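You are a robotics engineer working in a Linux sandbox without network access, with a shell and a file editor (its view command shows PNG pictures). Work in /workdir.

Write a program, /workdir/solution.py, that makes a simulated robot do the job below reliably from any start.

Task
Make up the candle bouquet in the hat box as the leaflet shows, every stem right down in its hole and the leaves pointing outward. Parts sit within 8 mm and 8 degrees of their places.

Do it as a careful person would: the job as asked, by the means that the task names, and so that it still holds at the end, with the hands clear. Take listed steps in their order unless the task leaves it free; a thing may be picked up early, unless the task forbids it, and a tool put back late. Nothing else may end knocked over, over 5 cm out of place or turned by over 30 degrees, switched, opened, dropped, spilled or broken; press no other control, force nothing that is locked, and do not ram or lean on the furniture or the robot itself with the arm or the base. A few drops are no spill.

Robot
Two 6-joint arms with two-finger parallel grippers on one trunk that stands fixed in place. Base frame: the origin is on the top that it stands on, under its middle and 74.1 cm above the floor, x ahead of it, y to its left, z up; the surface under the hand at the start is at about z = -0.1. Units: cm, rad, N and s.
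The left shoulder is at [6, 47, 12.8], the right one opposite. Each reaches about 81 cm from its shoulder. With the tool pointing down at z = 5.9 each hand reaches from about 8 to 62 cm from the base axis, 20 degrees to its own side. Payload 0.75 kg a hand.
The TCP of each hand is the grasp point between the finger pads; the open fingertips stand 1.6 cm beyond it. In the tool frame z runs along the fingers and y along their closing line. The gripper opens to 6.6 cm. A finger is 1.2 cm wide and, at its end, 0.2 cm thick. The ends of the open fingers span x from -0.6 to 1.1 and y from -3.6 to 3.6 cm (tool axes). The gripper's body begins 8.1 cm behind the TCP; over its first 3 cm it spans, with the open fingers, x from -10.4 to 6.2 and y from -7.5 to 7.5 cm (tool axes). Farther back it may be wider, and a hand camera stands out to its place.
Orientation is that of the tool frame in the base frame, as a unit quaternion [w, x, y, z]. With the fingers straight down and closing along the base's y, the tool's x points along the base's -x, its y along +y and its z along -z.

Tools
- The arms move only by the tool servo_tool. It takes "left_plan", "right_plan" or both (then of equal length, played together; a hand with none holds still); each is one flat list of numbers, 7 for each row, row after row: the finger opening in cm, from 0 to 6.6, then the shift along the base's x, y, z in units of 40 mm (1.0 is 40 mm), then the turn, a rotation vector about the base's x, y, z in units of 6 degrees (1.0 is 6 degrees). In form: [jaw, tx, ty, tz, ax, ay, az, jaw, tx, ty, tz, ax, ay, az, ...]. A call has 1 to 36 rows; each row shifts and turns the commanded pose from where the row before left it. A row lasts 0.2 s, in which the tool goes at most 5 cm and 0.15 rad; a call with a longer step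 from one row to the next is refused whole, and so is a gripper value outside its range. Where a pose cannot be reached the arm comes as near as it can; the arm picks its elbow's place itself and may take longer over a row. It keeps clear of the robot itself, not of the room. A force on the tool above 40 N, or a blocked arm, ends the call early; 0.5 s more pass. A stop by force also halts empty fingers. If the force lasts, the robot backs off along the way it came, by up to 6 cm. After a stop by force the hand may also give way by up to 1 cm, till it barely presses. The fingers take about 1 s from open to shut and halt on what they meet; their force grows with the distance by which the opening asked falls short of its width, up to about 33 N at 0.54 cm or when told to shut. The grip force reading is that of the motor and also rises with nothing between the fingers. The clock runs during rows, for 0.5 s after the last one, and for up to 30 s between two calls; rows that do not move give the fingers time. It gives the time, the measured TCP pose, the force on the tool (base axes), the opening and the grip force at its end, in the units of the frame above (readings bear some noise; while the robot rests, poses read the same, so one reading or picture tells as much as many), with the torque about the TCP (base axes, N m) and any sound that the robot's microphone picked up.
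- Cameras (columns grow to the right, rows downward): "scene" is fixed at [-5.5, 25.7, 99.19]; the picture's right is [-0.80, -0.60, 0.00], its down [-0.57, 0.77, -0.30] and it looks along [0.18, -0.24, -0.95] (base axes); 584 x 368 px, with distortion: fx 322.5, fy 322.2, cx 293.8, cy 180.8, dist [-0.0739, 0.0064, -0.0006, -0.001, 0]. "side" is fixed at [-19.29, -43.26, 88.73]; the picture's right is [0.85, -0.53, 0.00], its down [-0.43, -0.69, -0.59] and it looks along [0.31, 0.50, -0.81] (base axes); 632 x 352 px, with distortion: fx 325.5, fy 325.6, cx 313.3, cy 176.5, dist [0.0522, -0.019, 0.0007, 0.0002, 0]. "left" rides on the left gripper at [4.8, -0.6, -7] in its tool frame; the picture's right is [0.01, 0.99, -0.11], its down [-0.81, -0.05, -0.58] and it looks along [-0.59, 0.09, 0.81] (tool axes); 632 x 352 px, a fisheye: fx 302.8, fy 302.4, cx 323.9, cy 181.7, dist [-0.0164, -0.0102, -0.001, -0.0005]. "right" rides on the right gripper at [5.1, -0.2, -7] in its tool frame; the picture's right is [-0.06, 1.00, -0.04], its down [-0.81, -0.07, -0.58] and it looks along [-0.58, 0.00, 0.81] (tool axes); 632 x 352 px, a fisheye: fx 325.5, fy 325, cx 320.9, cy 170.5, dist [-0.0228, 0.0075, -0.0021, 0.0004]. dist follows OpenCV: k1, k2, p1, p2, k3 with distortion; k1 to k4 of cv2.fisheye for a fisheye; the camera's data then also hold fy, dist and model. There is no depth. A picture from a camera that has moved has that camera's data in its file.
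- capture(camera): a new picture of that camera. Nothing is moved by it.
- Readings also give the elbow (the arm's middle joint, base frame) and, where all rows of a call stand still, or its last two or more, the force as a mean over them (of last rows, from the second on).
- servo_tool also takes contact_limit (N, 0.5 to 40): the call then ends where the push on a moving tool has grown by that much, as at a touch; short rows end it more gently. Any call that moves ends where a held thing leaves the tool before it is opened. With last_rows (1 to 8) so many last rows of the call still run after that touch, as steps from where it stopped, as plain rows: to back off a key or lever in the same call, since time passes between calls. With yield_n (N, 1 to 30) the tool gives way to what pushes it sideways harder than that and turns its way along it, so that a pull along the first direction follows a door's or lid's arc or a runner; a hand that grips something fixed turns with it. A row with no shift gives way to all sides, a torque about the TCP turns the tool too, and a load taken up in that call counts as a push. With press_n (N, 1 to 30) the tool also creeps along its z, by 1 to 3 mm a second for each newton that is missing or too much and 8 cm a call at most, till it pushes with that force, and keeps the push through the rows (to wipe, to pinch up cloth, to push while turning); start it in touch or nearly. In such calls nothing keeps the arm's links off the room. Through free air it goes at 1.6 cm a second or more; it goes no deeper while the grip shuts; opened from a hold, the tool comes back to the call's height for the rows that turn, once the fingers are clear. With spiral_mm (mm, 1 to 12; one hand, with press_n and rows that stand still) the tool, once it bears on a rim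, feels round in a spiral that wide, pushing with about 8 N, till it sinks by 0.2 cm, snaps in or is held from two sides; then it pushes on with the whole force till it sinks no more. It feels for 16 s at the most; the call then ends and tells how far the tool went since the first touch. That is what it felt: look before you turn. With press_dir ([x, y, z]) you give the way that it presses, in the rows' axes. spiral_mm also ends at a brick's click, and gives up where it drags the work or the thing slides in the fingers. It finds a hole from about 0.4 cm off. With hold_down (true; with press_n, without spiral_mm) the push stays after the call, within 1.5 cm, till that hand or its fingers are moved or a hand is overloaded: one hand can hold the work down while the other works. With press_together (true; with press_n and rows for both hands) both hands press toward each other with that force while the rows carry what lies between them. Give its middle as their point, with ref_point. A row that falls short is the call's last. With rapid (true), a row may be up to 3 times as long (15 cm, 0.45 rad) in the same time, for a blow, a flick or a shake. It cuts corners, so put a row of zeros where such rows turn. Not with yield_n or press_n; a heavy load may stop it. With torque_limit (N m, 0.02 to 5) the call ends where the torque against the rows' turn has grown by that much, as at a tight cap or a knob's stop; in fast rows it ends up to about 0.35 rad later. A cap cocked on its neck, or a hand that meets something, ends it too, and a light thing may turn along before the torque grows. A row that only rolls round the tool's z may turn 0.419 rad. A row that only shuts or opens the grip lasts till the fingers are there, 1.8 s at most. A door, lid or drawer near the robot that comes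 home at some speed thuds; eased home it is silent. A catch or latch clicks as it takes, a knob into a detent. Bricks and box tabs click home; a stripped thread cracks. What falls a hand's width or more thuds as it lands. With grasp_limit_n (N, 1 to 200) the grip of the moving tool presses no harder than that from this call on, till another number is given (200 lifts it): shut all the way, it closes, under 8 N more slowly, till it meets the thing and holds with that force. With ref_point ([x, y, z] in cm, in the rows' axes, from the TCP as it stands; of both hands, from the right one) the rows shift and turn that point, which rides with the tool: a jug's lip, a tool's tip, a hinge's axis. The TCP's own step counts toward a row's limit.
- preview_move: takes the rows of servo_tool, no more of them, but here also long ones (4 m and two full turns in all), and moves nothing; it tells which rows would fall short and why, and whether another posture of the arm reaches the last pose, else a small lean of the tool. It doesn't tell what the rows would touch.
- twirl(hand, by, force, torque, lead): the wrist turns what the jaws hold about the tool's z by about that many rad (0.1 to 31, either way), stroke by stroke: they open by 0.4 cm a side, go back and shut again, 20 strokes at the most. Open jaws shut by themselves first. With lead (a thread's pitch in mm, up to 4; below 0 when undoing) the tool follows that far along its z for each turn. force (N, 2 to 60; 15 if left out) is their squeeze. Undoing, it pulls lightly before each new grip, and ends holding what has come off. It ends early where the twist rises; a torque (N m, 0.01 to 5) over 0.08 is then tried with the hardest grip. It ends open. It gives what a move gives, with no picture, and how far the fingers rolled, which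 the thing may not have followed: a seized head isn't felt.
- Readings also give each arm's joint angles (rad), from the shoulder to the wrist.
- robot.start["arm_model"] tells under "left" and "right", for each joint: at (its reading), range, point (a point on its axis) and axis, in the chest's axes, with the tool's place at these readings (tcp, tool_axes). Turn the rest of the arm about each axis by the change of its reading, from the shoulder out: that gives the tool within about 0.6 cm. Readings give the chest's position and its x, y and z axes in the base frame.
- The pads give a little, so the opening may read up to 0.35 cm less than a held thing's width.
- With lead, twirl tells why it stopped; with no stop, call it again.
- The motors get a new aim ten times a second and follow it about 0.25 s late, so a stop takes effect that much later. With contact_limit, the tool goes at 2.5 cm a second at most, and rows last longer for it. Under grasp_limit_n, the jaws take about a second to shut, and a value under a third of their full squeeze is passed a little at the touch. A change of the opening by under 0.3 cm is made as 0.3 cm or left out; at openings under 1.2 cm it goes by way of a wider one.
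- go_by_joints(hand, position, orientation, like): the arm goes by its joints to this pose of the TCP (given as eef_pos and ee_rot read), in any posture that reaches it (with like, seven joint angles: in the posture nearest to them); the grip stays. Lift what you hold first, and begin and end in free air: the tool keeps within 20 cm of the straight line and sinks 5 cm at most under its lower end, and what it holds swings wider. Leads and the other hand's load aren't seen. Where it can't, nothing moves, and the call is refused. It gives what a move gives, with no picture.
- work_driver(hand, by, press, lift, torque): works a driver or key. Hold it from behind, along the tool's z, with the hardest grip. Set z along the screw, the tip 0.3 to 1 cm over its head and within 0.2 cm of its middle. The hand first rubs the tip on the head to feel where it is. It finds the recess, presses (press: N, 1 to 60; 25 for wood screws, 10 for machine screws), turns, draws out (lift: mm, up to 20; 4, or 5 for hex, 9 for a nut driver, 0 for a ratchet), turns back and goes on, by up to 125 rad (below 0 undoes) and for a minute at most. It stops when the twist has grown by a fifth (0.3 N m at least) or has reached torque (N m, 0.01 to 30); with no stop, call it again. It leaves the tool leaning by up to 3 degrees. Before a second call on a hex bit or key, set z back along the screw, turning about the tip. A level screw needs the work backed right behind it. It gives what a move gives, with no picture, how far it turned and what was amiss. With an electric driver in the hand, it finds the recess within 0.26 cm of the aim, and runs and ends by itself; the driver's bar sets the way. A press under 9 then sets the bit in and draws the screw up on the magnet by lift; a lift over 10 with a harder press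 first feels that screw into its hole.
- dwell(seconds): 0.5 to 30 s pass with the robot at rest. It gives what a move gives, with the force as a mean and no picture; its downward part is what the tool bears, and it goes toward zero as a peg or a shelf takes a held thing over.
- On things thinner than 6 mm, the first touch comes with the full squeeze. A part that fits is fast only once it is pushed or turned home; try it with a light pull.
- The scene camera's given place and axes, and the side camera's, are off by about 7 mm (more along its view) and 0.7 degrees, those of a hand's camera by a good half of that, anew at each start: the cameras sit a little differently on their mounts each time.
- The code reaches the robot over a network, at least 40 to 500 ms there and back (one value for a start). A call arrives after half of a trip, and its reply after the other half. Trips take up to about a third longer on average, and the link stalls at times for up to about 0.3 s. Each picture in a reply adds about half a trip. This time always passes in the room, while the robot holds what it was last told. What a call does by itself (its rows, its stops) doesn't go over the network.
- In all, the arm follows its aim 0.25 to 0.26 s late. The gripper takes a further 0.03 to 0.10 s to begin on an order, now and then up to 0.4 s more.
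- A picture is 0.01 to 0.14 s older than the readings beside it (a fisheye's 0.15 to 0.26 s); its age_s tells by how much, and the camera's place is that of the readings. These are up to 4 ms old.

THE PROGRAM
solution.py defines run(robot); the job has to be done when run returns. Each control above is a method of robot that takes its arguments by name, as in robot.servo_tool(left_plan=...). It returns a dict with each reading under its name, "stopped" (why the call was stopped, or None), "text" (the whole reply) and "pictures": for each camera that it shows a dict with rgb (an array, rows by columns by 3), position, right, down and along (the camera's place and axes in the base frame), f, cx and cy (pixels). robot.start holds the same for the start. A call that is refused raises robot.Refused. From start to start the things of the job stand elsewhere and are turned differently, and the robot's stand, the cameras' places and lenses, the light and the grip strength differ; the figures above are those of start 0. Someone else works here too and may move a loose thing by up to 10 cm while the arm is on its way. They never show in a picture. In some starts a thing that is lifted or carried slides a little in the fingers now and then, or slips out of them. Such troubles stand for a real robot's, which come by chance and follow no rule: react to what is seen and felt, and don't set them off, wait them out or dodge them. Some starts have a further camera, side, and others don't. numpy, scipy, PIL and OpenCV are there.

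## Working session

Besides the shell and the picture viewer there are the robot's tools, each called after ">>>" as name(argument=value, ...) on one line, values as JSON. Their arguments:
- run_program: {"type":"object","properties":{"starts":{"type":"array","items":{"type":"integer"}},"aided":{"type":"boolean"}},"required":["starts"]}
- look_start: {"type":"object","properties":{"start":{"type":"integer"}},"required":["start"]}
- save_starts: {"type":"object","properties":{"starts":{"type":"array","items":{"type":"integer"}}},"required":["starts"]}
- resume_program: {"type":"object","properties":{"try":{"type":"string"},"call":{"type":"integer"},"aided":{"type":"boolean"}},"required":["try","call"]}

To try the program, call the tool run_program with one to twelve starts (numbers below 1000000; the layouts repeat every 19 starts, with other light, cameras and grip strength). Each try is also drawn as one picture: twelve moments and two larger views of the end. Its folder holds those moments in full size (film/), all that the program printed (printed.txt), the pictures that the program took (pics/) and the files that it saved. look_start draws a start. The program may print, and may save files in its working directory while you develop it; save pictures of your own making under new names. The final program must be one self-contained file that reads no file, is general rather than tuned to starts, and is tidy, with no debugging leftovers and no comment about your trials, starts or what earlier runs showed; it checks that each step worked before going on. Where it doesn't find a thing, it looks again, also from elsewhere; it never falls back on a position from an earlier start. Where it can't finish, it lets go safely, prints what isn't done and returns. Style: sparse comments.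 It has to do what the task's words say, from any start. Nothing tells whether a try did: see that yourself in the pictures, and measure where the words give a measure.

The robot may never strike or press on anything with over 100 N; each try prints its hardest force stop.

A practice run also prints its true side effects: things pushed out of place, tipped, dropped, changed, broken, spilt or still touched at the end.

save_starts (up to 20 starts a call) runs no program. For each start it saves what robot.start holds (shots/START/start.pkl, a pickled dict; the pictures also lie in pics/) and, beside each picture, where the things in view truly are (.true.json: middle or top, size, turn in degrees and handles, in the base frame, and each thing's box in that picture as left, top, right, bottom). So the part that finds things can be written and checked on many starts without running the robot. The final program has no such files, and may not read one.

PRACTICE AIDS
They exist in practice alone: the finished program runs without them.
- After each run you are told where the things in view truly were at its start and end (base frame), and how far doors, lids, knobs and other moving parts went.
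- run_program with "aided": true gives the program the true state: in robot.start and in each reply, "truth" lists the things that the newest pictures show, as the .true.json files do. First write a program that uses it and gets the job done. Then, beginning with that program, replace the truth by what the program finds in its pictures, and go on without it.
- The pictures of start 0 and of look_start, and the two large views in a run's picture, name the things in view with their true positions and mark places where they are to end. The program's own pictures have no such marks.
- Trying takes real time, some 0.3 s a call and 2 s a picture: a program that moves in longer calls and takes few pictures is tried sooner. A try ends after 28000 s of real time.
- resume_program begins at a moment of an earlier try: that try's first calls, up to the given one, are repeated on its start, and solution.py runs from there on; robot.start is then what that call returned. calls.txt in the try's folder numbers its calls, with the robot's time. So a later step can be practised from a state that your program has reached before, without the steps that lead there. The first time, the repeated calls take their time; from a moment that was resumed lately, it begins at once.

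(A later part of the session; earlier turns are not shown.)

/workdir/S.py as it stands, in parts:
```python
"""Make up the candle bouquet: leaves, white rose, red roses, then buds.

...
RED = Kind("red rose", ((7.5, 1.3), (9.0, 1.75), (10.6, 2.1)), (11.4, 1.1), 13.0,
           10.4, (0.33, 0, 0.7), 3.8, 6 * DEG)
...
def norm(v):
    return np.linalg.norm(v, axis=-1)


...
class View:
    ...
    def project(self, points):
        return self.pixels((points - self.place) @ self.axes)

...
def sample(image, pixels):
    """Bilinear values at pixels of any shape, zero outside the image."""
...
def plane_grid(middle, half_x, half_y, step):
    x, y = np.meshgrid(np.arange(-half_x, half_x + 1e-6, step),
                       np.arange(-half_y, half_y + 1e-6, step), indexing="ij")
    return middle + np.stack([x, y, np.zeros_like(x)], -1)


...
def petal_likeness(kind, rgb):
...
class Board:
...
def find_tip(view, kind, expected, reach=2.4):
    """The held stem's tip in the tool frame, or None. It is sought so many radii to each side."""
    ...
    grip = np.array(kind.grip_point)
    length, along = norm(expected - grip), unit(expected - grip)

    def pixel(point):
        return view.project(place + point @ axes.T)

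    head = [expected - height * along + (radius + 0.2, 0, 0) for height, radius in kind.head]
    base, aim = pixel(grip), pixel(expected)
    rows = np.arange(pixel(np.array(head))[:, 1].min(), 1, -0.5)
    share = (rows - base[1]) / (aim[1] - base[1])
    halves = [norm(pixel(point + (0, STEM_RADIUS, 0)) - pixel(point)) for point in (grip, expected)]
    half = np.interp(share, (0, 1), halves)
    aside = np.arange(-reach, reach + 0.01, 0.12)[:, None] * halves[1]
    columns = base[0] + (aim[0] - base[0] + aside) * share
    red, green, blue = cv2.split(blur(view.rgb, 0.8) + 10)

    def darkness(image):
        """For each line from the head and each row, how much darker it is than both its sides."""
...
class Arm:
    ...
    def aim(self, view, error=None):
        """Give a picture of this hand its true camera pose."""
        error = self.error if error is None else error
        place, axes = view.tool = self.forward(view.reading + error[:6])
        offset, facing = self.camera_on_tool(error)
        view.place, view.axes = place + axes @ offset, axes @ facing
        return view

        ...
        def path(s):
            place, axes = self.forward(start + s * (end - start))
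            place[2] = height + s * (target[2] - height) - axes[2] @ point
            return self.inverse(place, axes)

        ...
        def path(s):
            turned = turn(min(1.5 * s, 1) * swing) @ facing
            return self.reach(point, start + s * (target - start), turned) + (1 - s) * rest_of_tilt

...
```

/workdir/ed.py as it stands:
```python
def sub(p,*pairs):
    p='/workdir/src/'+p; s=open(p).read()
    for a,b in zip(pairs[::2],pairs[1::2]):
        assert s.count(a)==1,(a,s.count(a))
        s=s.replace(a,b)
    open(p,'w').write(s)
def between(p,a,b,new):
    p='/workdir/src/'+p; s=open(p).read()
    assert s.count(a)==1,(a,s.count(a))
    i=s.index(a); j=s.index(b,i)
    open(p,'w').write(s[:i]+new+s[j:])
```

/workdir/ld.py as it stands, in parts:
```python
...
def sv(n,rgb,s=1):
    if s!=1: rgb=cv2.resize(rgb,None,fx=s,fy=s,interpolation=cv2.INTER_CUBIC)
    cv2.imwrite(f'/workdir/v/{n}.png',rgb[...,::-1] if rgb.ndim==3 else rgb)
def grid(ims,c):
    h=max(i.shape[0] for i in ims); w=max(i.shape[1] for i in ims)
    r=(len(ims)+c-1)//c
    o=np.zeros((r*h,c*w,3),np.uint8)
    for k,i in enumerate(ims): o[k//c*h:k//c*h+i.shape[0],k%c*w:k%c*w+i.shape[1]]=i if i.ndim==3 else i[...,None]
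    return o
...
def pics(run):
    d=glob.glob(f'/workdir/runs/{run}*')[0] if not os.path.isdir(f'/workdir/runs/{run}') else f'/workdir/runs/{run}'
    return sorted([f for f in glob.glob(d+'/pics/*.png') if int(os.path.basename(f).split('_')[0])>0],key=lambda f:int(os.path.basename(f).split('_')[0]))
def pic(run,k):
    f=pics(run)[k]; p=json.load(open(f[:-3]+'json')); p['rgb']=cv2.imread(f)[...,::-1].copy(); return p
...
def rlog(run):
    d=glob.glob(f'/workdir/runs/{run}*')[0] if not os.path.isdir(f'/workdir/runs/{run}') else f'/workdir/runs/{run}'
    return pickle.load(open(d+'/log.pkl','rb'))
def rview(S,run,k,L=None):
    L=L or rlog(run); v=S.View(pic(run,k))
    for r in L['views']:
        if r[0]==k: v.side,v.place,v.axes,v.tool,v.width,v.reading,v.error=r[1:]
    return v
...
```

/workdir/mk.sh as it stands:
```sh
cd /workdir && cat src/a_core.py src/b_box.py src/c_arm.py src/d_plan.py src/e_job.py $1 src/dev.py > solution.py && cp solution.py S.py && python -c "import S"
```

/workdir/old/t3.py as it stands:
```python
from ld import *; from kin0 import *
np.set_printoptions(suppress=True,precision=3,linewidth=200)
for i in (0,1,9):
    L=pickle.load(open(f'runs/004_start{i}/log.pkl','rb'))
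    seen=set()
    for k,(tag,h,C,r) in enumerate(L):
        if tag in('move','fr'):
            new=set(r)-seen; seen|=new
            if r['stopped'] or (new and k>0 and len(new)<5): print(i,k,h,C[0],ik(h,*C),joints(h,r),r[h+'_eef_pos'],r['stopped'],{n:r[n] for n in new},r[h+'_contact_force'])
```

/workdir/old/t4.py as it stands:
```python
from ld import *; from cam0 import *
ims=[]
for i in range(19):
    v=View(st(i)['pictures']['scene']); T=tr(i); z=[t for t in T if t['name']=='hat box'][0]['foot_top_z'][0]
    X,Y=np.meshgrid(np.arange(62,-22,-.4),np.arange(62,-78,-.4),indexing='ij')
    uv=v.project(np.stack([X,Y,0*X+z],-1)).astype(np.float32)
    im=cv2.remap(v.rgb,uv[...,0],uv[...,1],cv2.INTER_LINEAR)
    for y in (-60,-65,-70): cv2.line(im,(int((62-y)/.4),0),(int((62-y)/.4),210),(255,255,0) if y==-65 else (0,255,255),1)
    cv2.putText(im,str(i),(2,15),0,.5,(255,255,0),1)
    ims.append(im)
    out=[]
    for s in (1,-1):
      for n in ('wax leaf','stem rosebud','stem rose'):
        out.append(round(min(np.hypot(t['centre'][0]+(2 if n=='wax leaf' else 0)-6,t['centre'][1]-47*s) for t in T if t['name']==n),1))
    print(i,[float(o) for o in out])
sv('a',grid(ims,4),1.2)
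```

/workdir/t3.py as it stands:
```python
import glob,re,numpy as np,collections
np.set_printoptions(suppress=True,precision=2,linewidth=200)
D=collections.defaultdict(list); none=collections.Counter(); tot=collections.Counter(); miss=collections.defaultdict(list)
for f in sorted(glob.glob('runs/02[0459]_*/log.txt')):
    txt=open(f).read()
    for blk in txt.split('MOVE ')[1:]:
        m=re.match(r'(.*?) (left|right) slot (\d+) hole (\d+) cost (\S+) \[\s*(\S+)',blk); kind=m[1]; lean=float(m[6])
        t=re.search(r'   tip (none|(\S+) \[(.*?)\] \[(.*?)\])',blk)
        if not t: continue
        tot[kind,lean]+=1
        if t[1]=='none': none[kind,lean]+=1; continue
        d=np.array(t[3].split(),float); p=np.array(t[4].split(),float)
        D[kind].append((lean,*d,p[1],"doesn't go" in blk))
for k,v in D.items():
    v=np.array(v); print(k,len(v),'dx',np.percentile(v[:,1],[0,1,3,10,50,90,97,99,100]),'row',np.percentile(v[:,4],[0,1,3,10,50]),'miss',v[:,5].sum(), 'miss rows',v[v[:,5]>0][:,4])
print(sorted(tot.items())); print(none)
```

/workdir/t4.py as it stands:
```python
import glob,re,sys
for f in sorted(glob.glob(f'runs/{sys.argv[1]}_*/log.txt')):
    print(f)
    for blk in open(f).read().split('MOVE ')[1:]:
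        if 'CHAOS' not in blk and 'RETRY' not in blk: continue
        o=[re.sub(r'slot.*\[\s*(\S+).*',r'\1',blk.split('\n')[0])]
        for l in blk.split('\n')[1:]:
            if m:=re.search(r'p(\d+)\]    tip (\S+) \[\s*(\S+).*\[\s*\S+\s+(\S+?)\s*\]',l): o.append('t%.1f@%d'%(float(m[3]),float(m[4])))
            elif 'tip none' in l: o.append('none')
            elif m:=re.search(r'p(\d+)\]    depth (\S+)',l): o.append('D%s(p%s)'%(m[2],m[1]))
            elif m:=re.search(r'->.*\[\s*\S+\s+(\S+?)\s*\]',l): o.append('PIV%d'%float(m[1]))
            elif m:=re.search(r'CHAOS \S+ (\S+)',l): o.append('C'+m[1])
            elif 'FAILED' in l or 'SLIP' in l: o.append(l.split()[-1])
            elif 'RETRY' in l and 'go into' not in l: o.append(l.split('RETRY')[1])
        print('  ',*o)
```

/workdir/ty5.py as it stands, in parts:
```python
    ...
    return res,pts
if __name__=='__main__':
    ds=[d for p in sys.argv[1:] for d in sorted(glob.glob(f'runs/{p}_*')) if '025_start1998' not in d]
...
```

View /workdir/v/a.png

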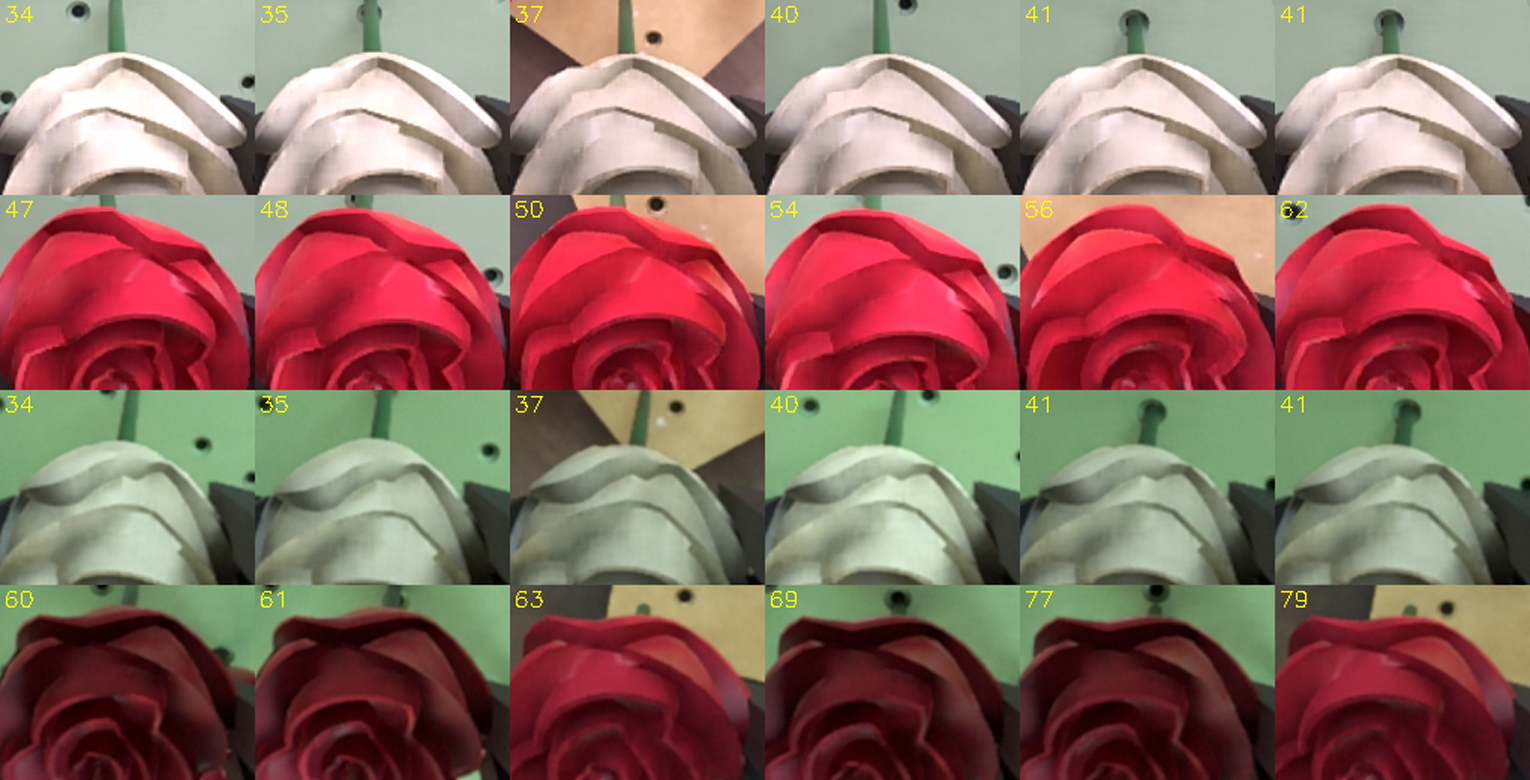

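```bash
cd /workdir; cp S.py S_old.py; cat > t1.py <<'E'
from ed import *
sub('b_box.py','''    rows = np.arange(pixel(np.array(head))[:, 1].min(), 1, -0.5)
''','''    edge = pixel(np.array(head))[:, 1].min()
    if kind is RED:
        # Little of this stem shows, so it is followed from the very edge of the petals.
        strip = plane_grid(np.array([aim[0], edge + 10, 0]), 8, 7, 1)[..., :2]
        edge += (petal_likeness(RED, sample(view.rgb, strip)).max(0) < 0.3).sum()
    rows = np.arange(max(edge, 3), 1, -0.5)
''')
E
python t1.py; sh mk.sh; cat > t5.py <<'E'
import S,S_old,glob,numpy as np,os
from ld import *
from multiprocessing import Pool
def one(d):
    run=os.path.basename(d); L=rlog(run); o=[]
    bal={}
    for tag,k,a in L['obj']:
        if tag=='tip' and a[0]=='red rose':
            v=rview(S,run,k,L)
            t0=S_old.find_tip(v,S_old.RED,a[1]); t1=S.find_tip(v,S.RED,a[1])
            px=lambda t: None if t is None else v.project(v.tool[0]+v.tool[1]@t)
            o.append((run,k,a[1],t0,t1,px(a[1]),px(t0),px(t1)))
    return o
if __name__=='__main__':
    R=sum(Pool(4).map(one,sorted(glob.glob('runs/02[459]_*')+glob.glob('runs/032_*'))),[])
    print(len(R),sum(r[3] is None for r in R),sum(r[4] is None for r in R))
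    ims=[]
    for run,k,e,t0,t1,pe,p0,p1 in R:
        if (t0 is None)!=(t1 is None) or t0 is not None and np.linalg.norm(t0-t1)>0.1:
            x=int(pe[0])-25; im=cv2.resize(pic(run,k)['rgb'][:70,x:x+50],None,fx=3,fy=3,interpolation=cv2.INTER_CUBIC)
            for p,c in ((p0,(255,0,255)),(p1,(255,255,0))):
                if p is not None: cv2.circle(im,(int((p[0]-x+.5)*3),int((p[1]+.5)*3)),2,c,-1)
            cv2.putText(im,run[:3]+run[9:]+':%d'%k,(2,200),0,.4,(255,255,255),1); ims.append(im)
    print(len(ims)); sv('a',grid(ims[:40],10))
E
python t5.py
```

```text
286 18 12
15
```

View /workdir/v/a.png

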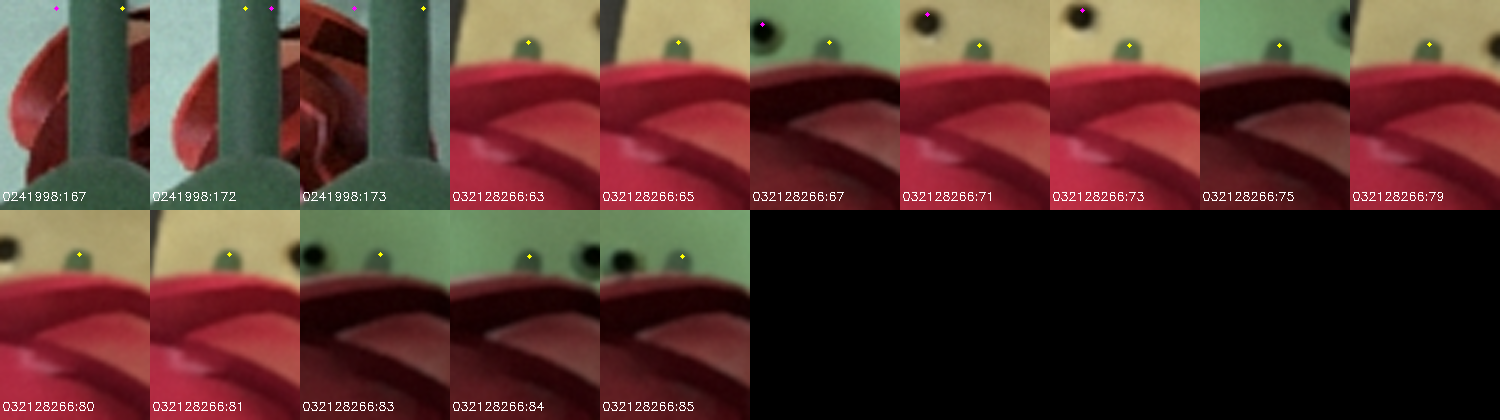

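```bash
cd /workdir; sh mk.sh; cp -r src old/src_033; awk 'length>100' src/[a-e]_*.py | grep -v '^ *\(log\|keep\|check\)('
```

```text
(no output)
```

>>> run_program(starts=[116,154,118,131,108,33,110,151,142,117,120,127])

```text
start 116: the program ran to its end; ended at 1025 s after 587 calls; force stops 0; side effects: none; picture: runs/033_start116/film.png
truly, at the start (base frame, cm): hat box middle [20.5, 3.2, 3.0], turned -60.0 degrees; wax leaf middle [1.2, 26.4, 4.7], turned -177.0 degrees; wax leaf middle [1.7, 18.4, 4.7], turned -177.0 degrees; wax leaf middle [8.2, 26.8, 4.7], turned -177.0 degrees; wax leaf middle [2.9, -22.7, 4.7], turned -171.0 degrees; wax leaf middle [4.1, -30.6, 4.7], turned -171.0 degrees; stem rosebud middle [10.9, 19.0, 5.6], turned 93.0 degrees; stem rosebud middle [17.3, 27.4, 5.6], turned -160.0 degrees; stem rosebud middle [11.8, -21.2, 5.6], turned -155.0 degrees; stem rosebud middle [13.0, -29.2, 5.6], turned -102.0 degrees; stem rosebud middle [18.8, -20.4, 5.6], turned -49.0 degrees; stem rose middle [17.9, 19.5, 6.7], turned 93.0 degrees; stem rose middle [24.3, 27.9, 6.7], turned 146.0 degrees; stem rose middle [24.6, 19.9, 6.7], turned -161.0 degrees; stem rose middle [19.9, -28.2, 6.7], turned -102.0 degrees; stem rose middle [27.0, -27.0, 6.7], turned -18.0 degrees
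truly, at the end (base frame, cm): hat box middle [20.4, 3.0, 3.0], turned -60.0 degrees; wax leaf middle [29.4, 8.2, 6.9], turned 31.0 degrees; wax leaf middle [10.0, 4.1, 6.9], turned 176.0 degrees; wax leaf middle [16.1, -6.4, 6.9], turned -113.0 degrees; wax leaf middle [28.0, -4.0, 6.9], turned -43.0 degrees; wax leaf middle [18.1, 13.2, 6.9], turned 105.0 degrees; stem rosebud middle [14.3, 8.6, 7.8], turned 121.0 degrees; stem rosebud middle [23.8, 10.4, 7.8], turned -142.0 degrees; stem rosebud middle [13.3, -0.9, 7.8], turned 151.0 degrees; stem rosebud middle [21.9, -4.9, 7.8], turned 64.0 degrees; stem rosebud middle [28.5, 2.1, 7.8], turned 59.0 degrees; stem rose middle [25.0, 5.6, 8.9], turned 15.0 degrees; stem rose middle [15.0, 3.7, 8.9], turned -178.0 degrees; stem rose middle [19.2, 8.2, 8.9], turned 163.0 degrees; stem rose middle [18.1, -1.9, 8.9], turned -91.0 degrees; stem rose middle [24.1, -0.4, 8.9], turned 82.0 degrees
Every stem is in its hole.

start 154: the program ran to its end; ended at 954 s after 588 calls; force stops 0; side effects: none; picture: runs/033_start154/film.png
truly, at the start (base frame, cm): hat box middle [20.5, 3.2, 3.0], turned -60.0 degrees; wax leaf middle [1.2, 26.4, 4.7], turned -177.0 degrees; wax leaf middle [1.7, 18.4, 4.7], turned -177.0 degrees; wax leaf middle [8.2, 26.8, 4.7], turned -177.0 degrees; wax leaf middle [2.9, -22.7, 4.7], turned -171.0 degrees; wax leaf middle [4.1, -30.6, 4.7], turned -171.0 degrees; stem rosebud middle [10.9, 19.0, 5.6], turned 93.0 degrees; stem rosebud middle [17.3, 27.4, 5.6], turned -160.0 degrees; stem rosebud middle [11.8, -21.2, 5.6], turned -155.0 degrees; stem rosebud middle [13.0, -29.2, 5.6], turned -102.0 degrees; stem rosebud middle [18.8, -20.4, 5.6], turned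 -49.0 degrees; stem rose middle [17.9, 19.5, 6.7], turned 93.0 degrees; stem rose middle [24.3, 27.9, 6.7], turned 146.0 degrees; stem rose middle [24.6, 19.9, 6.7], turned -161.0 degrees; stem rose middle [19.9, -28.2, 6.7], turned -102.0 degrees; stem rose middle [27.0, -27.0, 6.7], turned -18.0 degrees
truly, at the end (base frame, cm): hat box middle [20.4, 3.1, 3.0], turned -61.0 degrees; wax leaf middle [18.3, 13.3, 6.9], turned 102.0 degrees; wax leaf middle [29.5, 8.1, 6.9], turned 29.0 degrees; wax leaf middle [16.1, -6.4, 6.9], turned -114.0 degrees; wax leaf middle [10.1, 4.2, 6.9], turned 175.0 degrees; wax leaf middle [28.0, -4.0, 6.9], turned -46.0 degrees; stem rosebud middle [14.4, 8.7, 7.8], turned 123.0 degrees; stem rosebud middle [23.7, 10.6, 7.8], turned -141.0 degrees; stem rosebud middle [13.4, -0.8, 7.8], turned 151.0 degrees; stem rosebud middle [22.0, -5.0, 7.8], turned 84.0 degrees; stem rosebud middle [28.5, 2.0, 7.8], turned 56.0 degrees; stem rose middle [15.3, 3.6, 8.9], turned 128.0 degrees; stem rose middle [19.5, 8.3, 8.9], turned 111.0 degrees; stem rose middle [25.1, 5.7, 8.9], turned 105.0 degrees; stem rose middle [24.3, -0.6, 8.9], turned 27.0 degrees; stem rose middle [18.2, -1.5, 8.9], turned 10.0 degrees
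Every stem is in its hole.

start 118: the program ran to its end; ended at 893 s after 562 calls; force stops 0; side effects: none; picture: runs/033_start118/film.png
truly, at the start (base frame, cm): hat box middle [19.5, -5.0, 2.7], turned -86.0 degrees; wax leaf middle [7.2, 26.9, 4.3], turned 171.0 degrees; wax leaf middle [6.0, 19.0, 4.3], turned 171.0 degrees; wax leaf middle [14.1, 25.9, 4.3], turned 171.0 degrees; wax leaf middle [-0.2, -24.2, 4.3], turned 175.0 degrees; wax leaf middle [-0.9, -32.2, 4.3], turned 175.0 degrees; stem rosebud middle [14.9, 17.6, 5.3], turned 81.0 degrees; stem rosebud middle [23.1, 24.4, 5.3], turned 134.0 degrees; stem rosebud middle [8.8, -25.2, 5.3], turned -119.0 degrees; stem rosebud middle [8.0, -33.0, 5.3], turned -116.0 degrees; stem rosebud middle [15.9, -25.7, 5.3], turned -34.0 degrees; stem rose middle [21.8, 16.5, 6.4], turned 81.0 degrees; stem rose middle [30.1, 23.6, 6.4], turned 134.0 degrees; stem rose middle [28.9, 15.4, 6.4], turned -172.0 degrees; stem rose middle [15.0, -33.5, 6.4], turned -90.0 degrees; stem rose middle [22.0, -34.4, 6.4], turned -44.0 degrees
truly, at the end (base frame, cm): hat box middle [19.5, -5.1, 2.7], turned -86.0 degrees; wax leaf middle [21.9, 5.0, 6.5], turned 78.0 degrees; wax leaf middle [29.8, -4.4, 6.6], turned 4.0 degrees; wax leaf middle [10.7, 0.4, 6.6], turned 148.0 degrees; wax leaf middle [11.5, -11.7, 6.6], turned -141.0 degrees; wax leaf middle [23.4, -14.7, 6.6], turned -66.0 degrees; stem rosebud middle [25.7, 0.1, 7.5], turned 9.0 degrees; stem rosebud middle [16.5, 2.3, 7.5], turned 121.0 degrees; stem rosebud middle [11.3, -5.5, 7.5], turned -110.0 degrees; stem rosebud middle [17.6, -13.0, 7.5], turned 26.0 degrees; stem rosebud middle [26.3, -9.3, 7.5],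 turned 104.0 degrees; stem rose middle [24.7, -4.6, 8.6], turned 18.0 degrees; stem rose middle [15.1, -2.4, 8.6], turned 140.0 degrees; stem rose middle [20.6, -0.1, 8.6], turned 137.0 degrees; stem rose middle [15.3, -8.5, 8.6], turned 45.0 degrees; stem rose middle [21.3, -9.8, 8.6], turned -118.0 degrees
Every stem is in its hole.

start 131: the program ran to its end; ended at 1059 s after 634 calls; force stops 0; side effects: none; picture: runs/033_start131/film.png
truly, at the start (base frame, cm): hat box middle [18.0, -2.9, 3.0], turned -104.0 degrees; wax leaf middle [1.8, 29.2, 4.6], turned 171.0 degrees; wax leaf middle [0.6, 21.3, 4.6], turned 171.0 degrees; wax leaf middle [8.8, 28.1, 4.6], turned 171.0 degrees; wax leaf middle [0.1, -21.7, 4.6], turned 174.0 degrees; wax leaf middle [-0.7, -29.7, 4.6], turned 174.0 degrees; stem rosebud middle [9.4, 19.8, 5.6], turned 112.0 degrees; stem rosebud middle [17.8, 26.8, 5.6], turned 134.0 degrees; stem rosebud middle [9.1, -22.6, 5.6], turned -173.0 degrees; stem rosebud middle [8.5, -30.7, 5.6], turned -174.0 degrees; stem rosebud middle [16.1, -23.5, 5.6], turned -64.0 degrees; stem rose middle [16.6, 18.9, 6.7], turned 62.0 degrees; stem rose middle [24.7, 25.7, 6.7], turned 134.0 degrees; stem rose middle [23.3, 17.8, 6.7], turned 164.0 degrees; stem rose middle [15.2, -31.4, 6.7], turned -106.0 degrees; stem rose middle [22.1, -32.2, 6.7], turned -64.0 degrees
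truly, at the end (base frame, cm): hat box middle [17.9, -2.9, 3.0], turned -104.0 degrees; wax leaf middle [28.0, -5.5, 6.8], turned -14.0 degrees; wax leaf middle [11.2, 5.0, 6.8], turned 131.0 degrees; wax leaf middle [23.4, 5.9, 6.8], turned 59.0 degrees; wax leaf middle [8.2, -6.6, 6.8], turned -164.0 degrees; wax leaf middle [18.6, -13.3, 6.8], turned -86.0 degrees; stem rosebud middle [25.3, 0.0, 7.8], turned 38.0 degrees; stem rosebud middle [17.3, 5.3, 7.8], turned 166.0 degrees; stem rosebud middle [23.0, -9.2, 7.8], turned -82.0 degrees; stem rosebud middle [13.6, -9.7, 7.8], turned 12.0 degrees; stem rosebud middle [9.9, -0.9, 7.8], turned -148.0 degrees; stem rose middle [14.7, 1.0, 8.9], turned 66.0 degrees; stem rose middle [13.0, -4.8, 8.9], turned -150.0 degrees; stem rose middle [20.7, 1.6, 8.9], turned 96.0 degrees; stem rose middle [18.1, -8.0, 8.9], turned 83.0 degrees; stem rose middle [22.8, -4.2, 8.9], turned -42.0 degrees
Every stem is in its hole.

start 108: the program ran to its end; ended at 1042 s after 575 calls; force stops 0; side effects: none; picture: runs/033_start108/film.png
truly, at the start (base frame, cm): hat box middle [18.0, -0.4, 2.9], turned -83.0 degrees; wax leaf middle [1.9, 27.7, 4.6], turned -177.0 degrees; wax leaf middle [2.4, 19.7, 4.6], turned -177.0 degrees; wax leaf middle [8.9, 28.1, 4.6], turned -177.0 degrees; wax leaf middle [4.2, -20.5, 4.6], turned 177.0 degrees; wax leaf middle [3.8, -28.5, 4.6], turned 177.0 degrees; stem rosebud middle [11.6, 20.3, 5.5], turned 93.0 degrees; stem rosebud middle [17.9, 28.5, 5.5], turned 179.0 degrees; stem rosebud middle [13.3, -20.8, 5.5], turned 167.0 degrees; stem rosebud middle [12.8, -29.0, 5.5], turned -114.0 degrees; stem rosebud middle [20.2, -21.4, 5.5], turned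 -57.0 degrees; stem rose middle [18.6, 20.7, 6.6], turned 93.0 degrees; stem rose middle [25.0, 28.8, 6.6], turned 175.0 degrees; stem rose middle [25.3, 21.1, 6.6], turned -161.0 degrees; stem rose middle [19.8, -29.3, 6.6], turned -114.0 degrees; stem rose middle [26.8, -29.8, 6.6], turned -53.0 degrees
truly, at the end (base frame, cm): hat box middle [17.9, -0.3, 2.9], turned -83.0 degrees; wax leaf middle [19.9, 9.9, 6.8], turned 80.0 degrees; wax leaf middle [10.2, -7.3, 6.8], turned -139.0 degrees; wax leaf middle [28.2, 0.9, 6.8], turned 8.0 degrees; wax leaf middle [8.8, 4.8, 6.8], turned 151.0 degrees; wax leaf middle [22.1, -9.8, 6.8], turned -69.0 degrees; stem rosebud middle [23.9, 5.1, 7.7], turned 28.0 degrees; stem rosebud middle [14.5, 7.1, 7.7], turned -100.0 degrees; stem rosebud middle [24.8, -4.2, 7.7], turned -108.0 degrees; stem rosebud middle [16.3, -8.1, 7.7], turned 119.0 degrees; stem rosebud middle [9.7, -1.2, 7.7], turned -102.0 degrees; stem rose middle [18.9, 4.6, 8.8], turned 34.0 degrees; stem rose middle [22.9, 0.3, 8.8], turned 44.0 degrees; stem rose middle [13.3, 2.4, 8.8], turned -133.0 degrees; stem rose middle [20.0, -4.9, 8.8], turned -132.0 degrees; stem rose middle [14.0, -4.0, 8.8], turned -52.0 degrees
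Every stem is in its hole.

start 33: the program ran to its end; ended at 844 s after 561 calls; force stops 0; side effects: none; picture: runs/033_start33/film.png
truly, at the start (base frame, cm): hat box middle [18.3, -1.8, 2.6], turned -78.0 degrees; wax leaf middle [1.5, 27.5, 4.3], turned -175.0 degrees; wax leaf middle [2.3, 19.5, 4.3], turned -175.0 degrees; wax leaf middle [8.5, 28.1, 4.3], turned -175.0 degrees; wax leaf middle [5.8, -18.6, 4.3], turned 177.0 degrees; wax leaf middle [5.4, -26.6, 4.3], turned 177.0 degrees; stem rosebud middle [11.4, 20.4, 5.2], turned 70.0 degrees; stem rosebud middle [17.6, 28.8, 5.2], turned 148.0 degrees; stem rosebud middle [14.9, -19.0, 5.2], turned -167.0 degrees; stem rosebud middle [14.4, -27.1, 5.2], turned -111.0 degrees; stem rosebud middle [21.9, -19.5, 5.2], turned -53.0 degrees; stem rose middle [18.4, 21.0, 6.3], turned 95.0 degrees; stem rose middle [24.6, 29.6, 6.3], turned 148.0 degrees; stem rose middle [25.2, 21.6, 6.3], turned -163.0 degrees; stem rose middle [21.3, -27.4, 6.3], turned -131.0 degrees; stem rose middle [28.4, -27.9, 6.3], turned -61.0 degrees
truly, at the end (base frame, cm): hat box middle [18.3, -1.8, 2.6], turned -79.0 degrees; wax leaf middle [28.5, 0.2, 6.5], turned 11.0 degrees; wax leaf middle [11.3, -9.4, 6.5], turned -134.0 degrees; wax leaf middle [8.8, 2.4, 6.5], turned 159.0 degrees; wax leaf middle [19.5, 8.5, 6.5], turned 84.0 degrees; wax leaf middle [23.4, -10.9, 6.5], turned -63.0 degrees; stem rosebud middle [23.9, 4.2, 7.4], turned 25.0 degrees; stem rosebud middle [14.2, 5.2, 7.4], turned 52.0 degrees; stem rosebud middle [10.5, -3.4, 7.4], turned 132.0 degrees; stem rosebud middle [25.8, -5.2, 7.4], turned 62.0 degrees; stem rosebud middle [17.3, -10.0, 7.4], turned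 -24.0 degrees; stem rose middle [13.5, 0.3, 8.5], turned 110.0 degrees; stem rose middle [19.0, 3.5, 8.5], turned 93.0 degrees; stem rose middle [23.6, -0.8, 8.5], turned 86.0 degrees; stem rose middle [20.9, -6.5, 8.5], turned -70.0 degrees; stem rose middle [14.8, -5.8, 8.5], turned -56.0 degrees
Every stem is in its hole.

start 110: the program ran to its end; ended at 871 s after 584 calls; force stops 0; side effects: none; picture: runs/033_start110/film.png
truly, at the start (base frame, cm): hat box middle [21.4, 3.4, 2.8], turned -80.0 degrees; wax leaf middle [-0.1, 28.9, 4.4], turned -165.0 degrees; wax leaf middle [1.9, 21.2, 4.4], turned -165.0 degrees; wax leaf middle [6.6, 30.7, 4.4], turned -165.0 degrees; wax leaf middle [3.5, -20.6, 4.4], turned -172.0 degrees; wax leaf middle [4.6, -28.5, 4.4], turned -172.0 degrees; stem rosebud middle [10.8, 23.6, 5.4], turned 105.0 degrees; stem rosebud middle [15.5, 33.1, 5.4], turned 158.0 degrees; stem rosebud middle [12.6, -19.4, 5.4], turned -114.0 degrees; stem rosebud middle [13.4, -27.2, 5.4], turned -125.0 degrees; stem rosebud middle [19.4, -18.4, 5.4], turned -50.0 degrees; stem rose middle [17.4, 25.4, 6.5], turned 75.0 degrees; stem rose middle [22.2, 34.9, 6.5], turned 158.0 degrees; stem rose middle [24.4, 27.0, 6.5], turned 174.0 degrees; stem rose middle [20.4, -26.2, 6.5], turned -103.0 degrees; stem rose middle [27.4, -25.4, 6.5], turned -50.0 degrees
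truly, at the end (base frame, cm): hat box middle [21.4, 3.4, 2.8], turned -80.0 degrees; wax leaf middle [22.8, 13.7, 6.6], turned 81.0 degrees; wax leaf middle [12.0, 7.9, 6.6], turned 156.0 degrees; wax leaf middle [31.6, 5.2, 6.6], turned 8.0 degrees; wax leaf middle [26.2, -5.7, 6.6], turned -63.0 degrees; wax leaf middle [14.2, -4.1, 6.6], turned -133.0 degrees; stem rosebud middle [27.0, 9.4, 7.6], turned 91.0 degrees; stem rosebud middle [17.6, 10.5, 7.6], turned -52.0 degrees; stem rosebud middle [20.2, -4.6, 7.6], turned -114.0 degrees; stem rosebud middle [13.5, 2.0, 7.6], turned 87.0 degrees; stem rosebud middle [28.8, 0.0, 7.6], turned 36.0 degrees; stem rose middle [22.0, 8.7, 8.7], turned 7.0 degrees; stem rose middle [16.6, 5.8, 8.7], turned -33.0 degrees; stem rose middle [26.3, 4.3, 8.7], turned 51.0 degrees; stem rose middle [17.7, -0.5, 8.7], turned -115.0 degrees; stem rose middle [23.9, -1.3, 8.7], turned 31.0 degrees
Every stem is in its hole.

start 151: the program ran to its end; ended at 866 s after 524 calls; force stops 0; side effects: none; picture: runs/033_start151/film.png
truly, at the start (base frame, cm): hat box middle [20.4, -0.2, 2.6], turned -92.0 degrees; wax leaf middle [-1.0, 23.7, 4.3], turned -180.0 degrees; wax leaf middle [-0.9, 15.7, 4.3], turned -180.0 degrees; wax leaf middle [6.0, 23.8, 4.3], turned -180.0 degrees; wax leaf middle [-0.3, -23.2, 4.3], turned -177.0 degrees; wax leaf middle [0.0, -31.2, 4.3], turned -177.0 degrees; stem rosebud middle [8.3, 15.8, 5.2], turned 64.0 degrees; stem rosebud middle [15.2, 24.0, 5.2], turned 122.0 degrees; stem rosebud middle [8.6, -22.7, 5.2], turned -141.0 degrees; stem rosebud middle [9.0, -30.8, 5.2], turned -108.0 degrees; stem rosebud middle [15.7, -22.5, 5.2], turned -55.0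 degrees; stem rose middle [22.5, -22.1, 6.3], turned 76.0 degrees; stem rose middle [22.2, 24.1, 6.3], turned 143.0 degrees; stem rose middle [22.1, 16.0, 6.3], turned -151.0 degrees; stem rose middle [16.0, -30.4, 6.3], turned -108.0 degrees; stem rose middle [23.0, -30.2, 6.3], turned -55.0 degrees
truly, at the end (base frame, cm): hat box middle [20.4, -0.2, 2.6], turned -92.0 degrees; wax leaf middle [11.8, -6.0, 6.5], turned -146.0 degrees; wax leaf middle [12.3, 6.3, 6.5], turned 140.0 degrees; wax leaf middle [30.8, -0.6, 6.5], turned -2.0 degrees; wax leaf middle [23.2, -10.2, 6.5], turned -74.0 degrees; wax leaf middle [24.0, 9.6, 6.5], turned 71.0 degrees; stem rosebud middle [18.1, 7.7, 7.4], turned 80.0 degrees; stem rosebud middle [27.3, 4.3, 7.4], turned 73.0 degrees; stem rosebud middle [26.8, -5.3, 7.4], turned -50.0 degrees; stem rosebud middle [17.7, -7.9, 7.4], turned 88.0 degrees; stem rosebud middle [12.2, 0.1, 7.4], turned -120.0 degrees; stem rose middle [25.7, -0.4, 8.5], turned -153.0 degrees; stem rose middle [22.2, 4.8, 8.5], turned 92.0 degrees; stem rose middle [16.2, 3.0, 8.5], turned -130.0 degrees; stem rose middle [16.2, -3.0, 8.5], turned 27.0 degrees; stem rose middle [21.8, -5.4, 8.5], turned 2.0 degrees
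Every stem is in its hole.

start 142: the program ran to its end; ended at 961 s after 571 calls; force stops 0; side effects: none; picture: runs/033_start142/film.png
truly, at the start (base frame, cm): hat box middle [16.2, -4.6, 2.4], turned -97.0 degrees; wax leaf middle [1.1, 26.1, 4.1], turned -179.0 degrees; wax leaf middle [1.2, 18.1, 4.1], turned -179.0 degrees; wax leaf middle [8.1, 26.2, 4.1], turned -179.0 degrees; wax leaf middle [-0.6, -21.5, 4.1], turned 178.0 degrees; wax leaf middle [-0.9, -29.5, 4.1], turned 178.0 degrees; stem rosebud middle [10.4, 18.3, 5.0], turned 86.0 degrees; stem rosebud middle [17.2, 26.2, 5.0], turned 144.0 degrees; stem rosebud middle [8.4, -21.8, 5.0], turned 159.0 degrees; stem rosebud middle [8.1, -29.7, 5.0], turned -113.0 degrees; stem rosebud middle [15.4, -22.0, 5.0], turned -60.0 degrees; stem rose middle [17.2, 18.3, 6.1], turned 91.0 degrees; stem rose middle [24.3, 26.4, 6.1], turned 144.0 degrees; stem rose middle [24.2, 18.4, 6.1], turned -163.0 degrees; stem rose middle [15.1, -29.9, 6.1], turned -113.0 degrees; stem rose middle [22.2, -30.2, 6.1], turned -60.0 degrees
truly, at the end (base frame, cm): hat box middle [16.1, -4.5, 2.4], turned -97.0 degrees; wax leaf middle [20.4, 4.9, 6.3], turned 67.0 degrees; wax leaf middle [7.0, -9.5, 6.3], turned -151.0 degrees; wax leaf middle [8.5, 2.5, 6.3], turned 139.0 degrees; wax leaf middle [26.4, -5.8, 6.3], turned -7.0 degrees; wax leaf middle [18.0, -14.8, 6.3], turned -81.0 degrees; stem rosebud middle [14.6, 3.5, 7.2], turned 82.0 degrees; stem rosebud middle [23.1, -0.7, 7.2], turned 8.0 degrees; stem rosebud middle [22.1, -10.1, 7.2], turned -151.0 degrees; stem rosebud middle [12.6, -12.0, 7.2], turned 29.0 degrees; stem rosebud middle [8.0, -3.5, 7.2],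 turned -142.0 degrees; stem rose middle [21.1, -5.2, 8.3], turned 23.0 degrees; stem rose middle [18.2, 0.2, 8.3], turned 73.0 degrees; stem rose middle [12.2, -0.9, 8.3], turned -162.0 degrees; stem rose middle [17.2, -9.5, 8.3], turned 82.0 degrees; stem rose middle [11.6, -7.2, 8.3], turned -45.0 degrees
Every stem is in its hole.

start 117: the program ran to its end; ended at 895 s after 567 calls; force stops 0; side effects: none; picture: runs/033_start117/film.png
truly, at the start (base frame, cm): hat box middle [18.5, -6.0, 3.1], turned -89.0 degrees; wax leaf middle [-2.7, 27.0, 4.7], turned -169.0 degrees; wax leaf middle [-1.2, 19.1, 4.7], turned -169.0 degrees; wax leaf middle [4.1, 28.3, 4.7], turned -169.0 degrees; wax leaf middle [-0.5, -23.3, 4.7], turned 179.0 degrees; wax leaf middle [-0.6, -31.3, 4.7], turned 179.0 degrees; stem rosebud middle [7.6, 20.9, 5.7], turned 101.0 degrees; stem rosebud middle [13.1, 30.1, 5.7], turned 154.0 degrees; stem rosebud middle [8.6, -23.6, 5.7], turned 159.0 degrees; stem rosebud middle [8.6, -31.5, 5.7], turned -112.0 degrees; stem rosebud middle [15.6, -23.7, 5.7], turned -53.0 degrees; stem rose middle [14.7, 22.3, 6.8], turned 89.0 degrees; stem rose middle [20.0, 31.5, 6.8], turned 174.0 degrees; stem rose middle [21.3, 23.6, 6.8], turned -170.0 degrees; stem rose middle [15.4, -31.6, 6.8], turned -112.0 degrees; stem rose middle [22.4, -31.8, 6.8], turned -59.0 degrees
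truly, at the end (base frame, cm): hat box middle [18.5, -6.0, 3.1], turned -90.0 degrees; wax leaf middle [21.6, 3.9, 6.9], turned 72.0 degrees; wax leaf middle [10.0, 0.0, 6.9], turned 146.0 degrees; wax leaf middle [28.9, -5.9, 6.9], turned 0.0 degrees; wax leaf middle [10.1, -12.1, 6.9], turned -144.0 degrees; wax leaf middle [21.8, -15.8, 6.9], turned -71.0 degrees; stem rosebud middle [15.9, 1.7, 7.9], turned 124.0 degrees; stem rosebud middle [24.9, -1.2, 7.9], turned -74.0 degrees; stem rosebud middle [25.0, -10.6, 7.9], turned -85.0 degrees; stem rosebud middle [15.9, -13.7, 7.9], turned 85.0 degrees; stem rosebud middle [10.2, -6.0, 7.9], turned -107.0 degrees; stem rose middle [14.1, -2.9, 9.0], turned 132.0 degrees; stem rose middle [23.5, -6.0, 9.0], turned -20.0 degrees; stem rose middle [20.0, -0.8, 9.0], turned 117.0 degrees; stem rose middle [20.3, -10.8, 9.0], turned 89.0 degrees; stem rose middle [14.1, -9.1, 9.0], turned -171.0 degrees
Every stem is in its hole.

start 120: the program ran to its end; ended at 950 s after 567 calls; force stops 0; side effects: none; picture: runs/033_start120/film.png
truly, at the start (base frame, cm): hat box middle [19.7, -3.0, 2.5], turned -78.0 degrees; wax leaf middle [7.1, 29.5, 4.2], turned 174.0 degrees; wax leaf middle [6.3, 21.5, 4.2], turned 175.0 degrees; wax leaf middle [14.0, 28.8, 4.2], turned 175.0 degrees; wax leaf middle [1.5, -20.1, 4.2], turned 177.0 degrees; wax leaf middle [1.1, -28.1, 4.2], turned 177.0 degrees; stem rosebud middle [15.3, 20.7, 5.1], turned 85.0 degrees; stem rosebud middle [23.1, 27.8, 5.1], turned 138.0 degrees; stem rosebud middle [10.5, -20.5, 5.1], turned -167.0 degrees; stem rosebud middle [10.0, -28.5, 5.1], turned -108.0 degrees; stem rosebud middle [17.5, -21.0, 5.1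], turned -74.0 degrees; stem rose middle [22.2, 19.9, 6.2], turned 85.0 degrees; stem rose middle [30.1, 27.4, 6.2], turned 138.0 degrees; stem rose middle [29.4, 19.2, 6.2], turned -169.0 degrees; stem rose middle [17.0, -28.9, 6.2], turned -114.0 degrees; stem rose middle [24.0, -29.4, 6.2], turned -61.0 degrees
truly, at the end (base frame, cm): hat box middle [19.6, -2.9, 2.5], turned -78.0 degrees; wax leaf middle [29.8, -0.8, 6.4], turned 11.0 degrees; wax leaf middle [10.1, 1.3, 6.4], turned 156.0 degrees; wax leaf middle [20.7, 7.4, 6.4], turned 83.0 degrees; wax leaf middle [12.6, -10.5, 6.4], turned -135.0 degrees; wax leaf middle [24.7, -11.9, 6.4], turned -62.0 degrees; stem rosebud middle [15.5, 4.3, 7.3], turned 90.0 degrees; stem rosebud middle [24.9, 3.2, 7.3], turned 59.0 degrees; stem rosebud middle [11.8, -4.5, 7.3], turned 117.0 degrees; stem rosebud middle [27.1, -6.1, 7.3], turned -175.0 degrees; stem rosebud middle [18.6, -11.0, 7.3], turned -61.0 degrees; stem rose middle [20.1, 2.4, 8.4], turned 40.0 degrees; stem rose middle [24.6, -1.8, 8.4], turned 2.0 degrees; stem rose middle [15.0, -0.9, 8.4], turned -142.0 degrees; stem rose middle [22.1, -7.3, 8.4], turned 173.0 degrees; stem rose middle [16.0, -6.8, 8.4], turned -56.0 degrees
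Every stem is in its hole.

start 127: the program ran to its end; ended at 805 s after 558 calls; force stops 0; side effects: none; picture: runs/033_start127/film.png
truly, at the start (base frame, cm): hat box middle [18.0, -0.4, 2.9], turned -83.0 degrees; wax leaf middle [1.9, 27.7, 4.6], turned -177.0 degrees; wax leaf middle [2.4, 19.7, 4.6], turned -177.0 degrees; wax leaf middle [8.9, 28.1, 4.6], turned -177.0 degrees; wax leaf middle [4.2, -20.5, 4.6], turned 177.0 degrees; wax leaf middle [3.8, -28.5, 4.6], turned 177.0 degrees; stem rosebud middle [11.6, 20.3, 5.5], turned 93.0 degrees; stem rosebud middle [17.9, 28.5, 5.5], turned 179.0 degrees; stem rosebud middle [13.3, -20.8, 5.5], turned 167.0 degrees; stem rosebud middle [12.8, -29.0, 5.5], turned -114.0 degrees; stem rosebud middle [20.2, -21.4, 5.5], turned -57.0 degrees; stem rose middle [18.6, 20.7, 6.6], turned 93.0 degrees; stem rose middle [25.0, 28.8, 6.6], turned 175.0 degrees; stem rose middle [25.3, 21.1, 6.6], turned -161.0 degrees; stem rose middle [19.8, -29.3, 6.6], turned -114.0 degrees; stem rose middle [26.8, -29.8, 6.6], turned -53.0 degrees
truly, at the end (base frame, cm): hat box middle [18.0, -0.4, 2.9], turned -83.0 degrees; wax leaf middle [22.3, -9.8, 6.8], turned -65.0 degrees; wax leaf middle [28.3, 0.8, 6.8], turned 7.0 degrees; wax leaf middle [10.4, -7.5, 6.8], turned -137.0 degrees; wax leaf middle [8.9, 4.6, 6.8], turned 151.0 degrees; wax leaf middle [19.9, 9.8, 6.8], turned 81.0 degrees; stem rosebud middle [14.5, 7.0, 7.7], turned 101.0 degrees; stem rosebud middle [24.0, 5.2, 7.7], turned 8.0 degrees; stem rosebud middle [24.9, -4.3, 7.7], turned -113.0 degrees; stem rosebud middle [9.8, -1.4, 7.7], turned -42.0 degrees; stem rosebud middle [16.5, -8.5, 7.7], turned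 -34.0 degrees; stem rose middle [19.1, 4.8, 8.8], turned 34.0 degrees; stem rose middle [23.0, 0.3, 8.8], turned 45.0 degrees; stem rose middle [13.3, 2.2, 8.8], turned -133.0 degrees; stem rose middle [20.2, -5.0, 8.8], turned -131.0 degrees; stem rose middle [14.0, -4.1, 8.8], turned -51.0 degrees
Every stem is in its hole.
```

```bash
cd /workdir; python t4.py 033 | cut -c1-250; grep -E "MOVE leaf|blade|SURVEY" runs/033_start131/log.txt | cut -c1-110; sed -i 's/02\[0459\]/033/' t3.py; python t3.py; python -c "
from ld import *
o=[]
for d in sorted(glob.glob('runs/033_*')):
    r=os.path.basename(d); n=len(pics(r)); i=pic(r,n-5)['rgb'][0:300,150:490].copy(); cv2.putText(i,r,(2,14),0,.5,(255,255,0),1); o.append(i)
sv('a',grid(o,4))
"
```

```text
runs/033_start108/log.txt
runs/033_start110/log.txt
runs/033_start116/log.txt
   white rose right -2. none none none t0.0@12 t0.5@6 D-0.29(p79) t0.3@8 t0.0@8 D2.63(p84)
runs/033_start117/log.txt
runs/033_start118/log.txt
runs/033_start120/log.txt
runs/033_start127/log.txt
runs/033_start131/log.txt
   leaf left 18. t-0.0@18 D0.18(p72) t0.5@9 D3.75(p75)
runs/033_start142/log.txt
runs/033_start151/log.txt
runs/033_start154/log.txt
runs/033_start33/log.txt
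[59 p29] MOVE leaf right slot 1 hole 9 cost 0.23 [  16.     -0.17 -180.  ]
[89 p36]    blade 3.5 0.71 0.1
[96 p37]    blade -2.5 0.7 0.1
[98 p38] MOVE leaf right slot 0 hole 10 cost 8.01 [  24.     20.33 -160.  ]
[127 p45]    blade 9.5 0.81 0.0
[131 p46]    blade -5.0 0.77 0.0
[137 p47]    blade -0.0 0.77 0.1
[139 p48] MOVE leaf left slot 3 hole 7 cost 0.32 [  16.     -0.27 -180.  ]
[170 p55]    blade -0.0 0.87 0.0
[172 p56] MOVE leaf left slot 0 hole 8 cost 0.33 [  16.     -0.77 -180.  ]
[203 p63]    blade 7.5 0.78 0.0
[210 p64]    blade -4.5 0.8 0.0
[215 p65]    blade -0.0 0.81 0.0
[217 p66] MOVE leaf left slot 1 hole 6 cost 1.65 [ 18.   -10.27 170.  ]
[266 p76]    blade 3.0 0.72 0.0
[273 p77]    blade -0.0 0.76 0.0
[633 p166]    SURVEY 6 0 -0.0 0.67
[633 p166]    SURVEY 7 0 -0.5 0.63
[633 p166]    SURVEY 8 0.1 -0.0 0.71
[633 p166]    SURVEY 9 0.2 -5.5 0.73
[633 p166]    SURVEY 10 0.0 0.5 0.71
leaf 60 dx [-0.13 -0.12 -0.1  -0.08  0.01  0.1   0.19  0.26  0.32] row [-11.95  -0.91   8.91  14.54  33.98] miss 1.0 miss rows [18.63]
white rose 11 dx [-0.47 -0.43 -0.36 -0.11 -0.03  0.17  0.27  0.3   0.31] row [16.73 16.89 17.22 18.37 51.59] miss 0.0 miss rows []
red rose 60 dx [-0.9  -0.53 -0.2  -0.11  0.01  0.16  0.2   0.25  0.26] row [-8.88 -2.3   2.46 10.26 23.88] miss 0.0 miss rows []
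bud 60 dx [-0.4  -0.35 -0.23 -0.14  0.    0.11  0.25  0.26  0.27] row [-6.94  0.16  5.33 12.68 28.84] miss 0.0 miss rows []
[(('bud', 4.0), 2), (('bud', 6.0), 4), (('bud', 8.0), 10), (('bud', 10.0), 37), (('bud', 12.0), 2), (('bud', 14.0), 2), (('bud', 16.0), 2), (('bud', 22.0), 1), (('leaf', 12.0), 1), (('leaf', 14.0), 8), (('leaf', 16.0), 36), (('leaf', 18.0), 3), (('leaf', 20.0), 5), (('leaf', 22.0), 2), (('leaf', 24.0), 2), (('leaf', 26.0), 2), (('leaf', 32.0), 1), (('red rose', 2.0), 1), (('red rose', 4.0), 14), (('red rose', 6.0), 33), (('red rose', 8.0), 8), (('red rose', 12.0), 2), (('red rose', 14.0), 1), (('red rose', 18.0), 1), (('white rose', -2.0), 1), (('white rose', 0.0), 1), (('white rose', 2.0), 7), (('white rose', 4.0), 2), (('white rose', 6.0), 1)]
Counter({('white rose', -2.0): 1})
```

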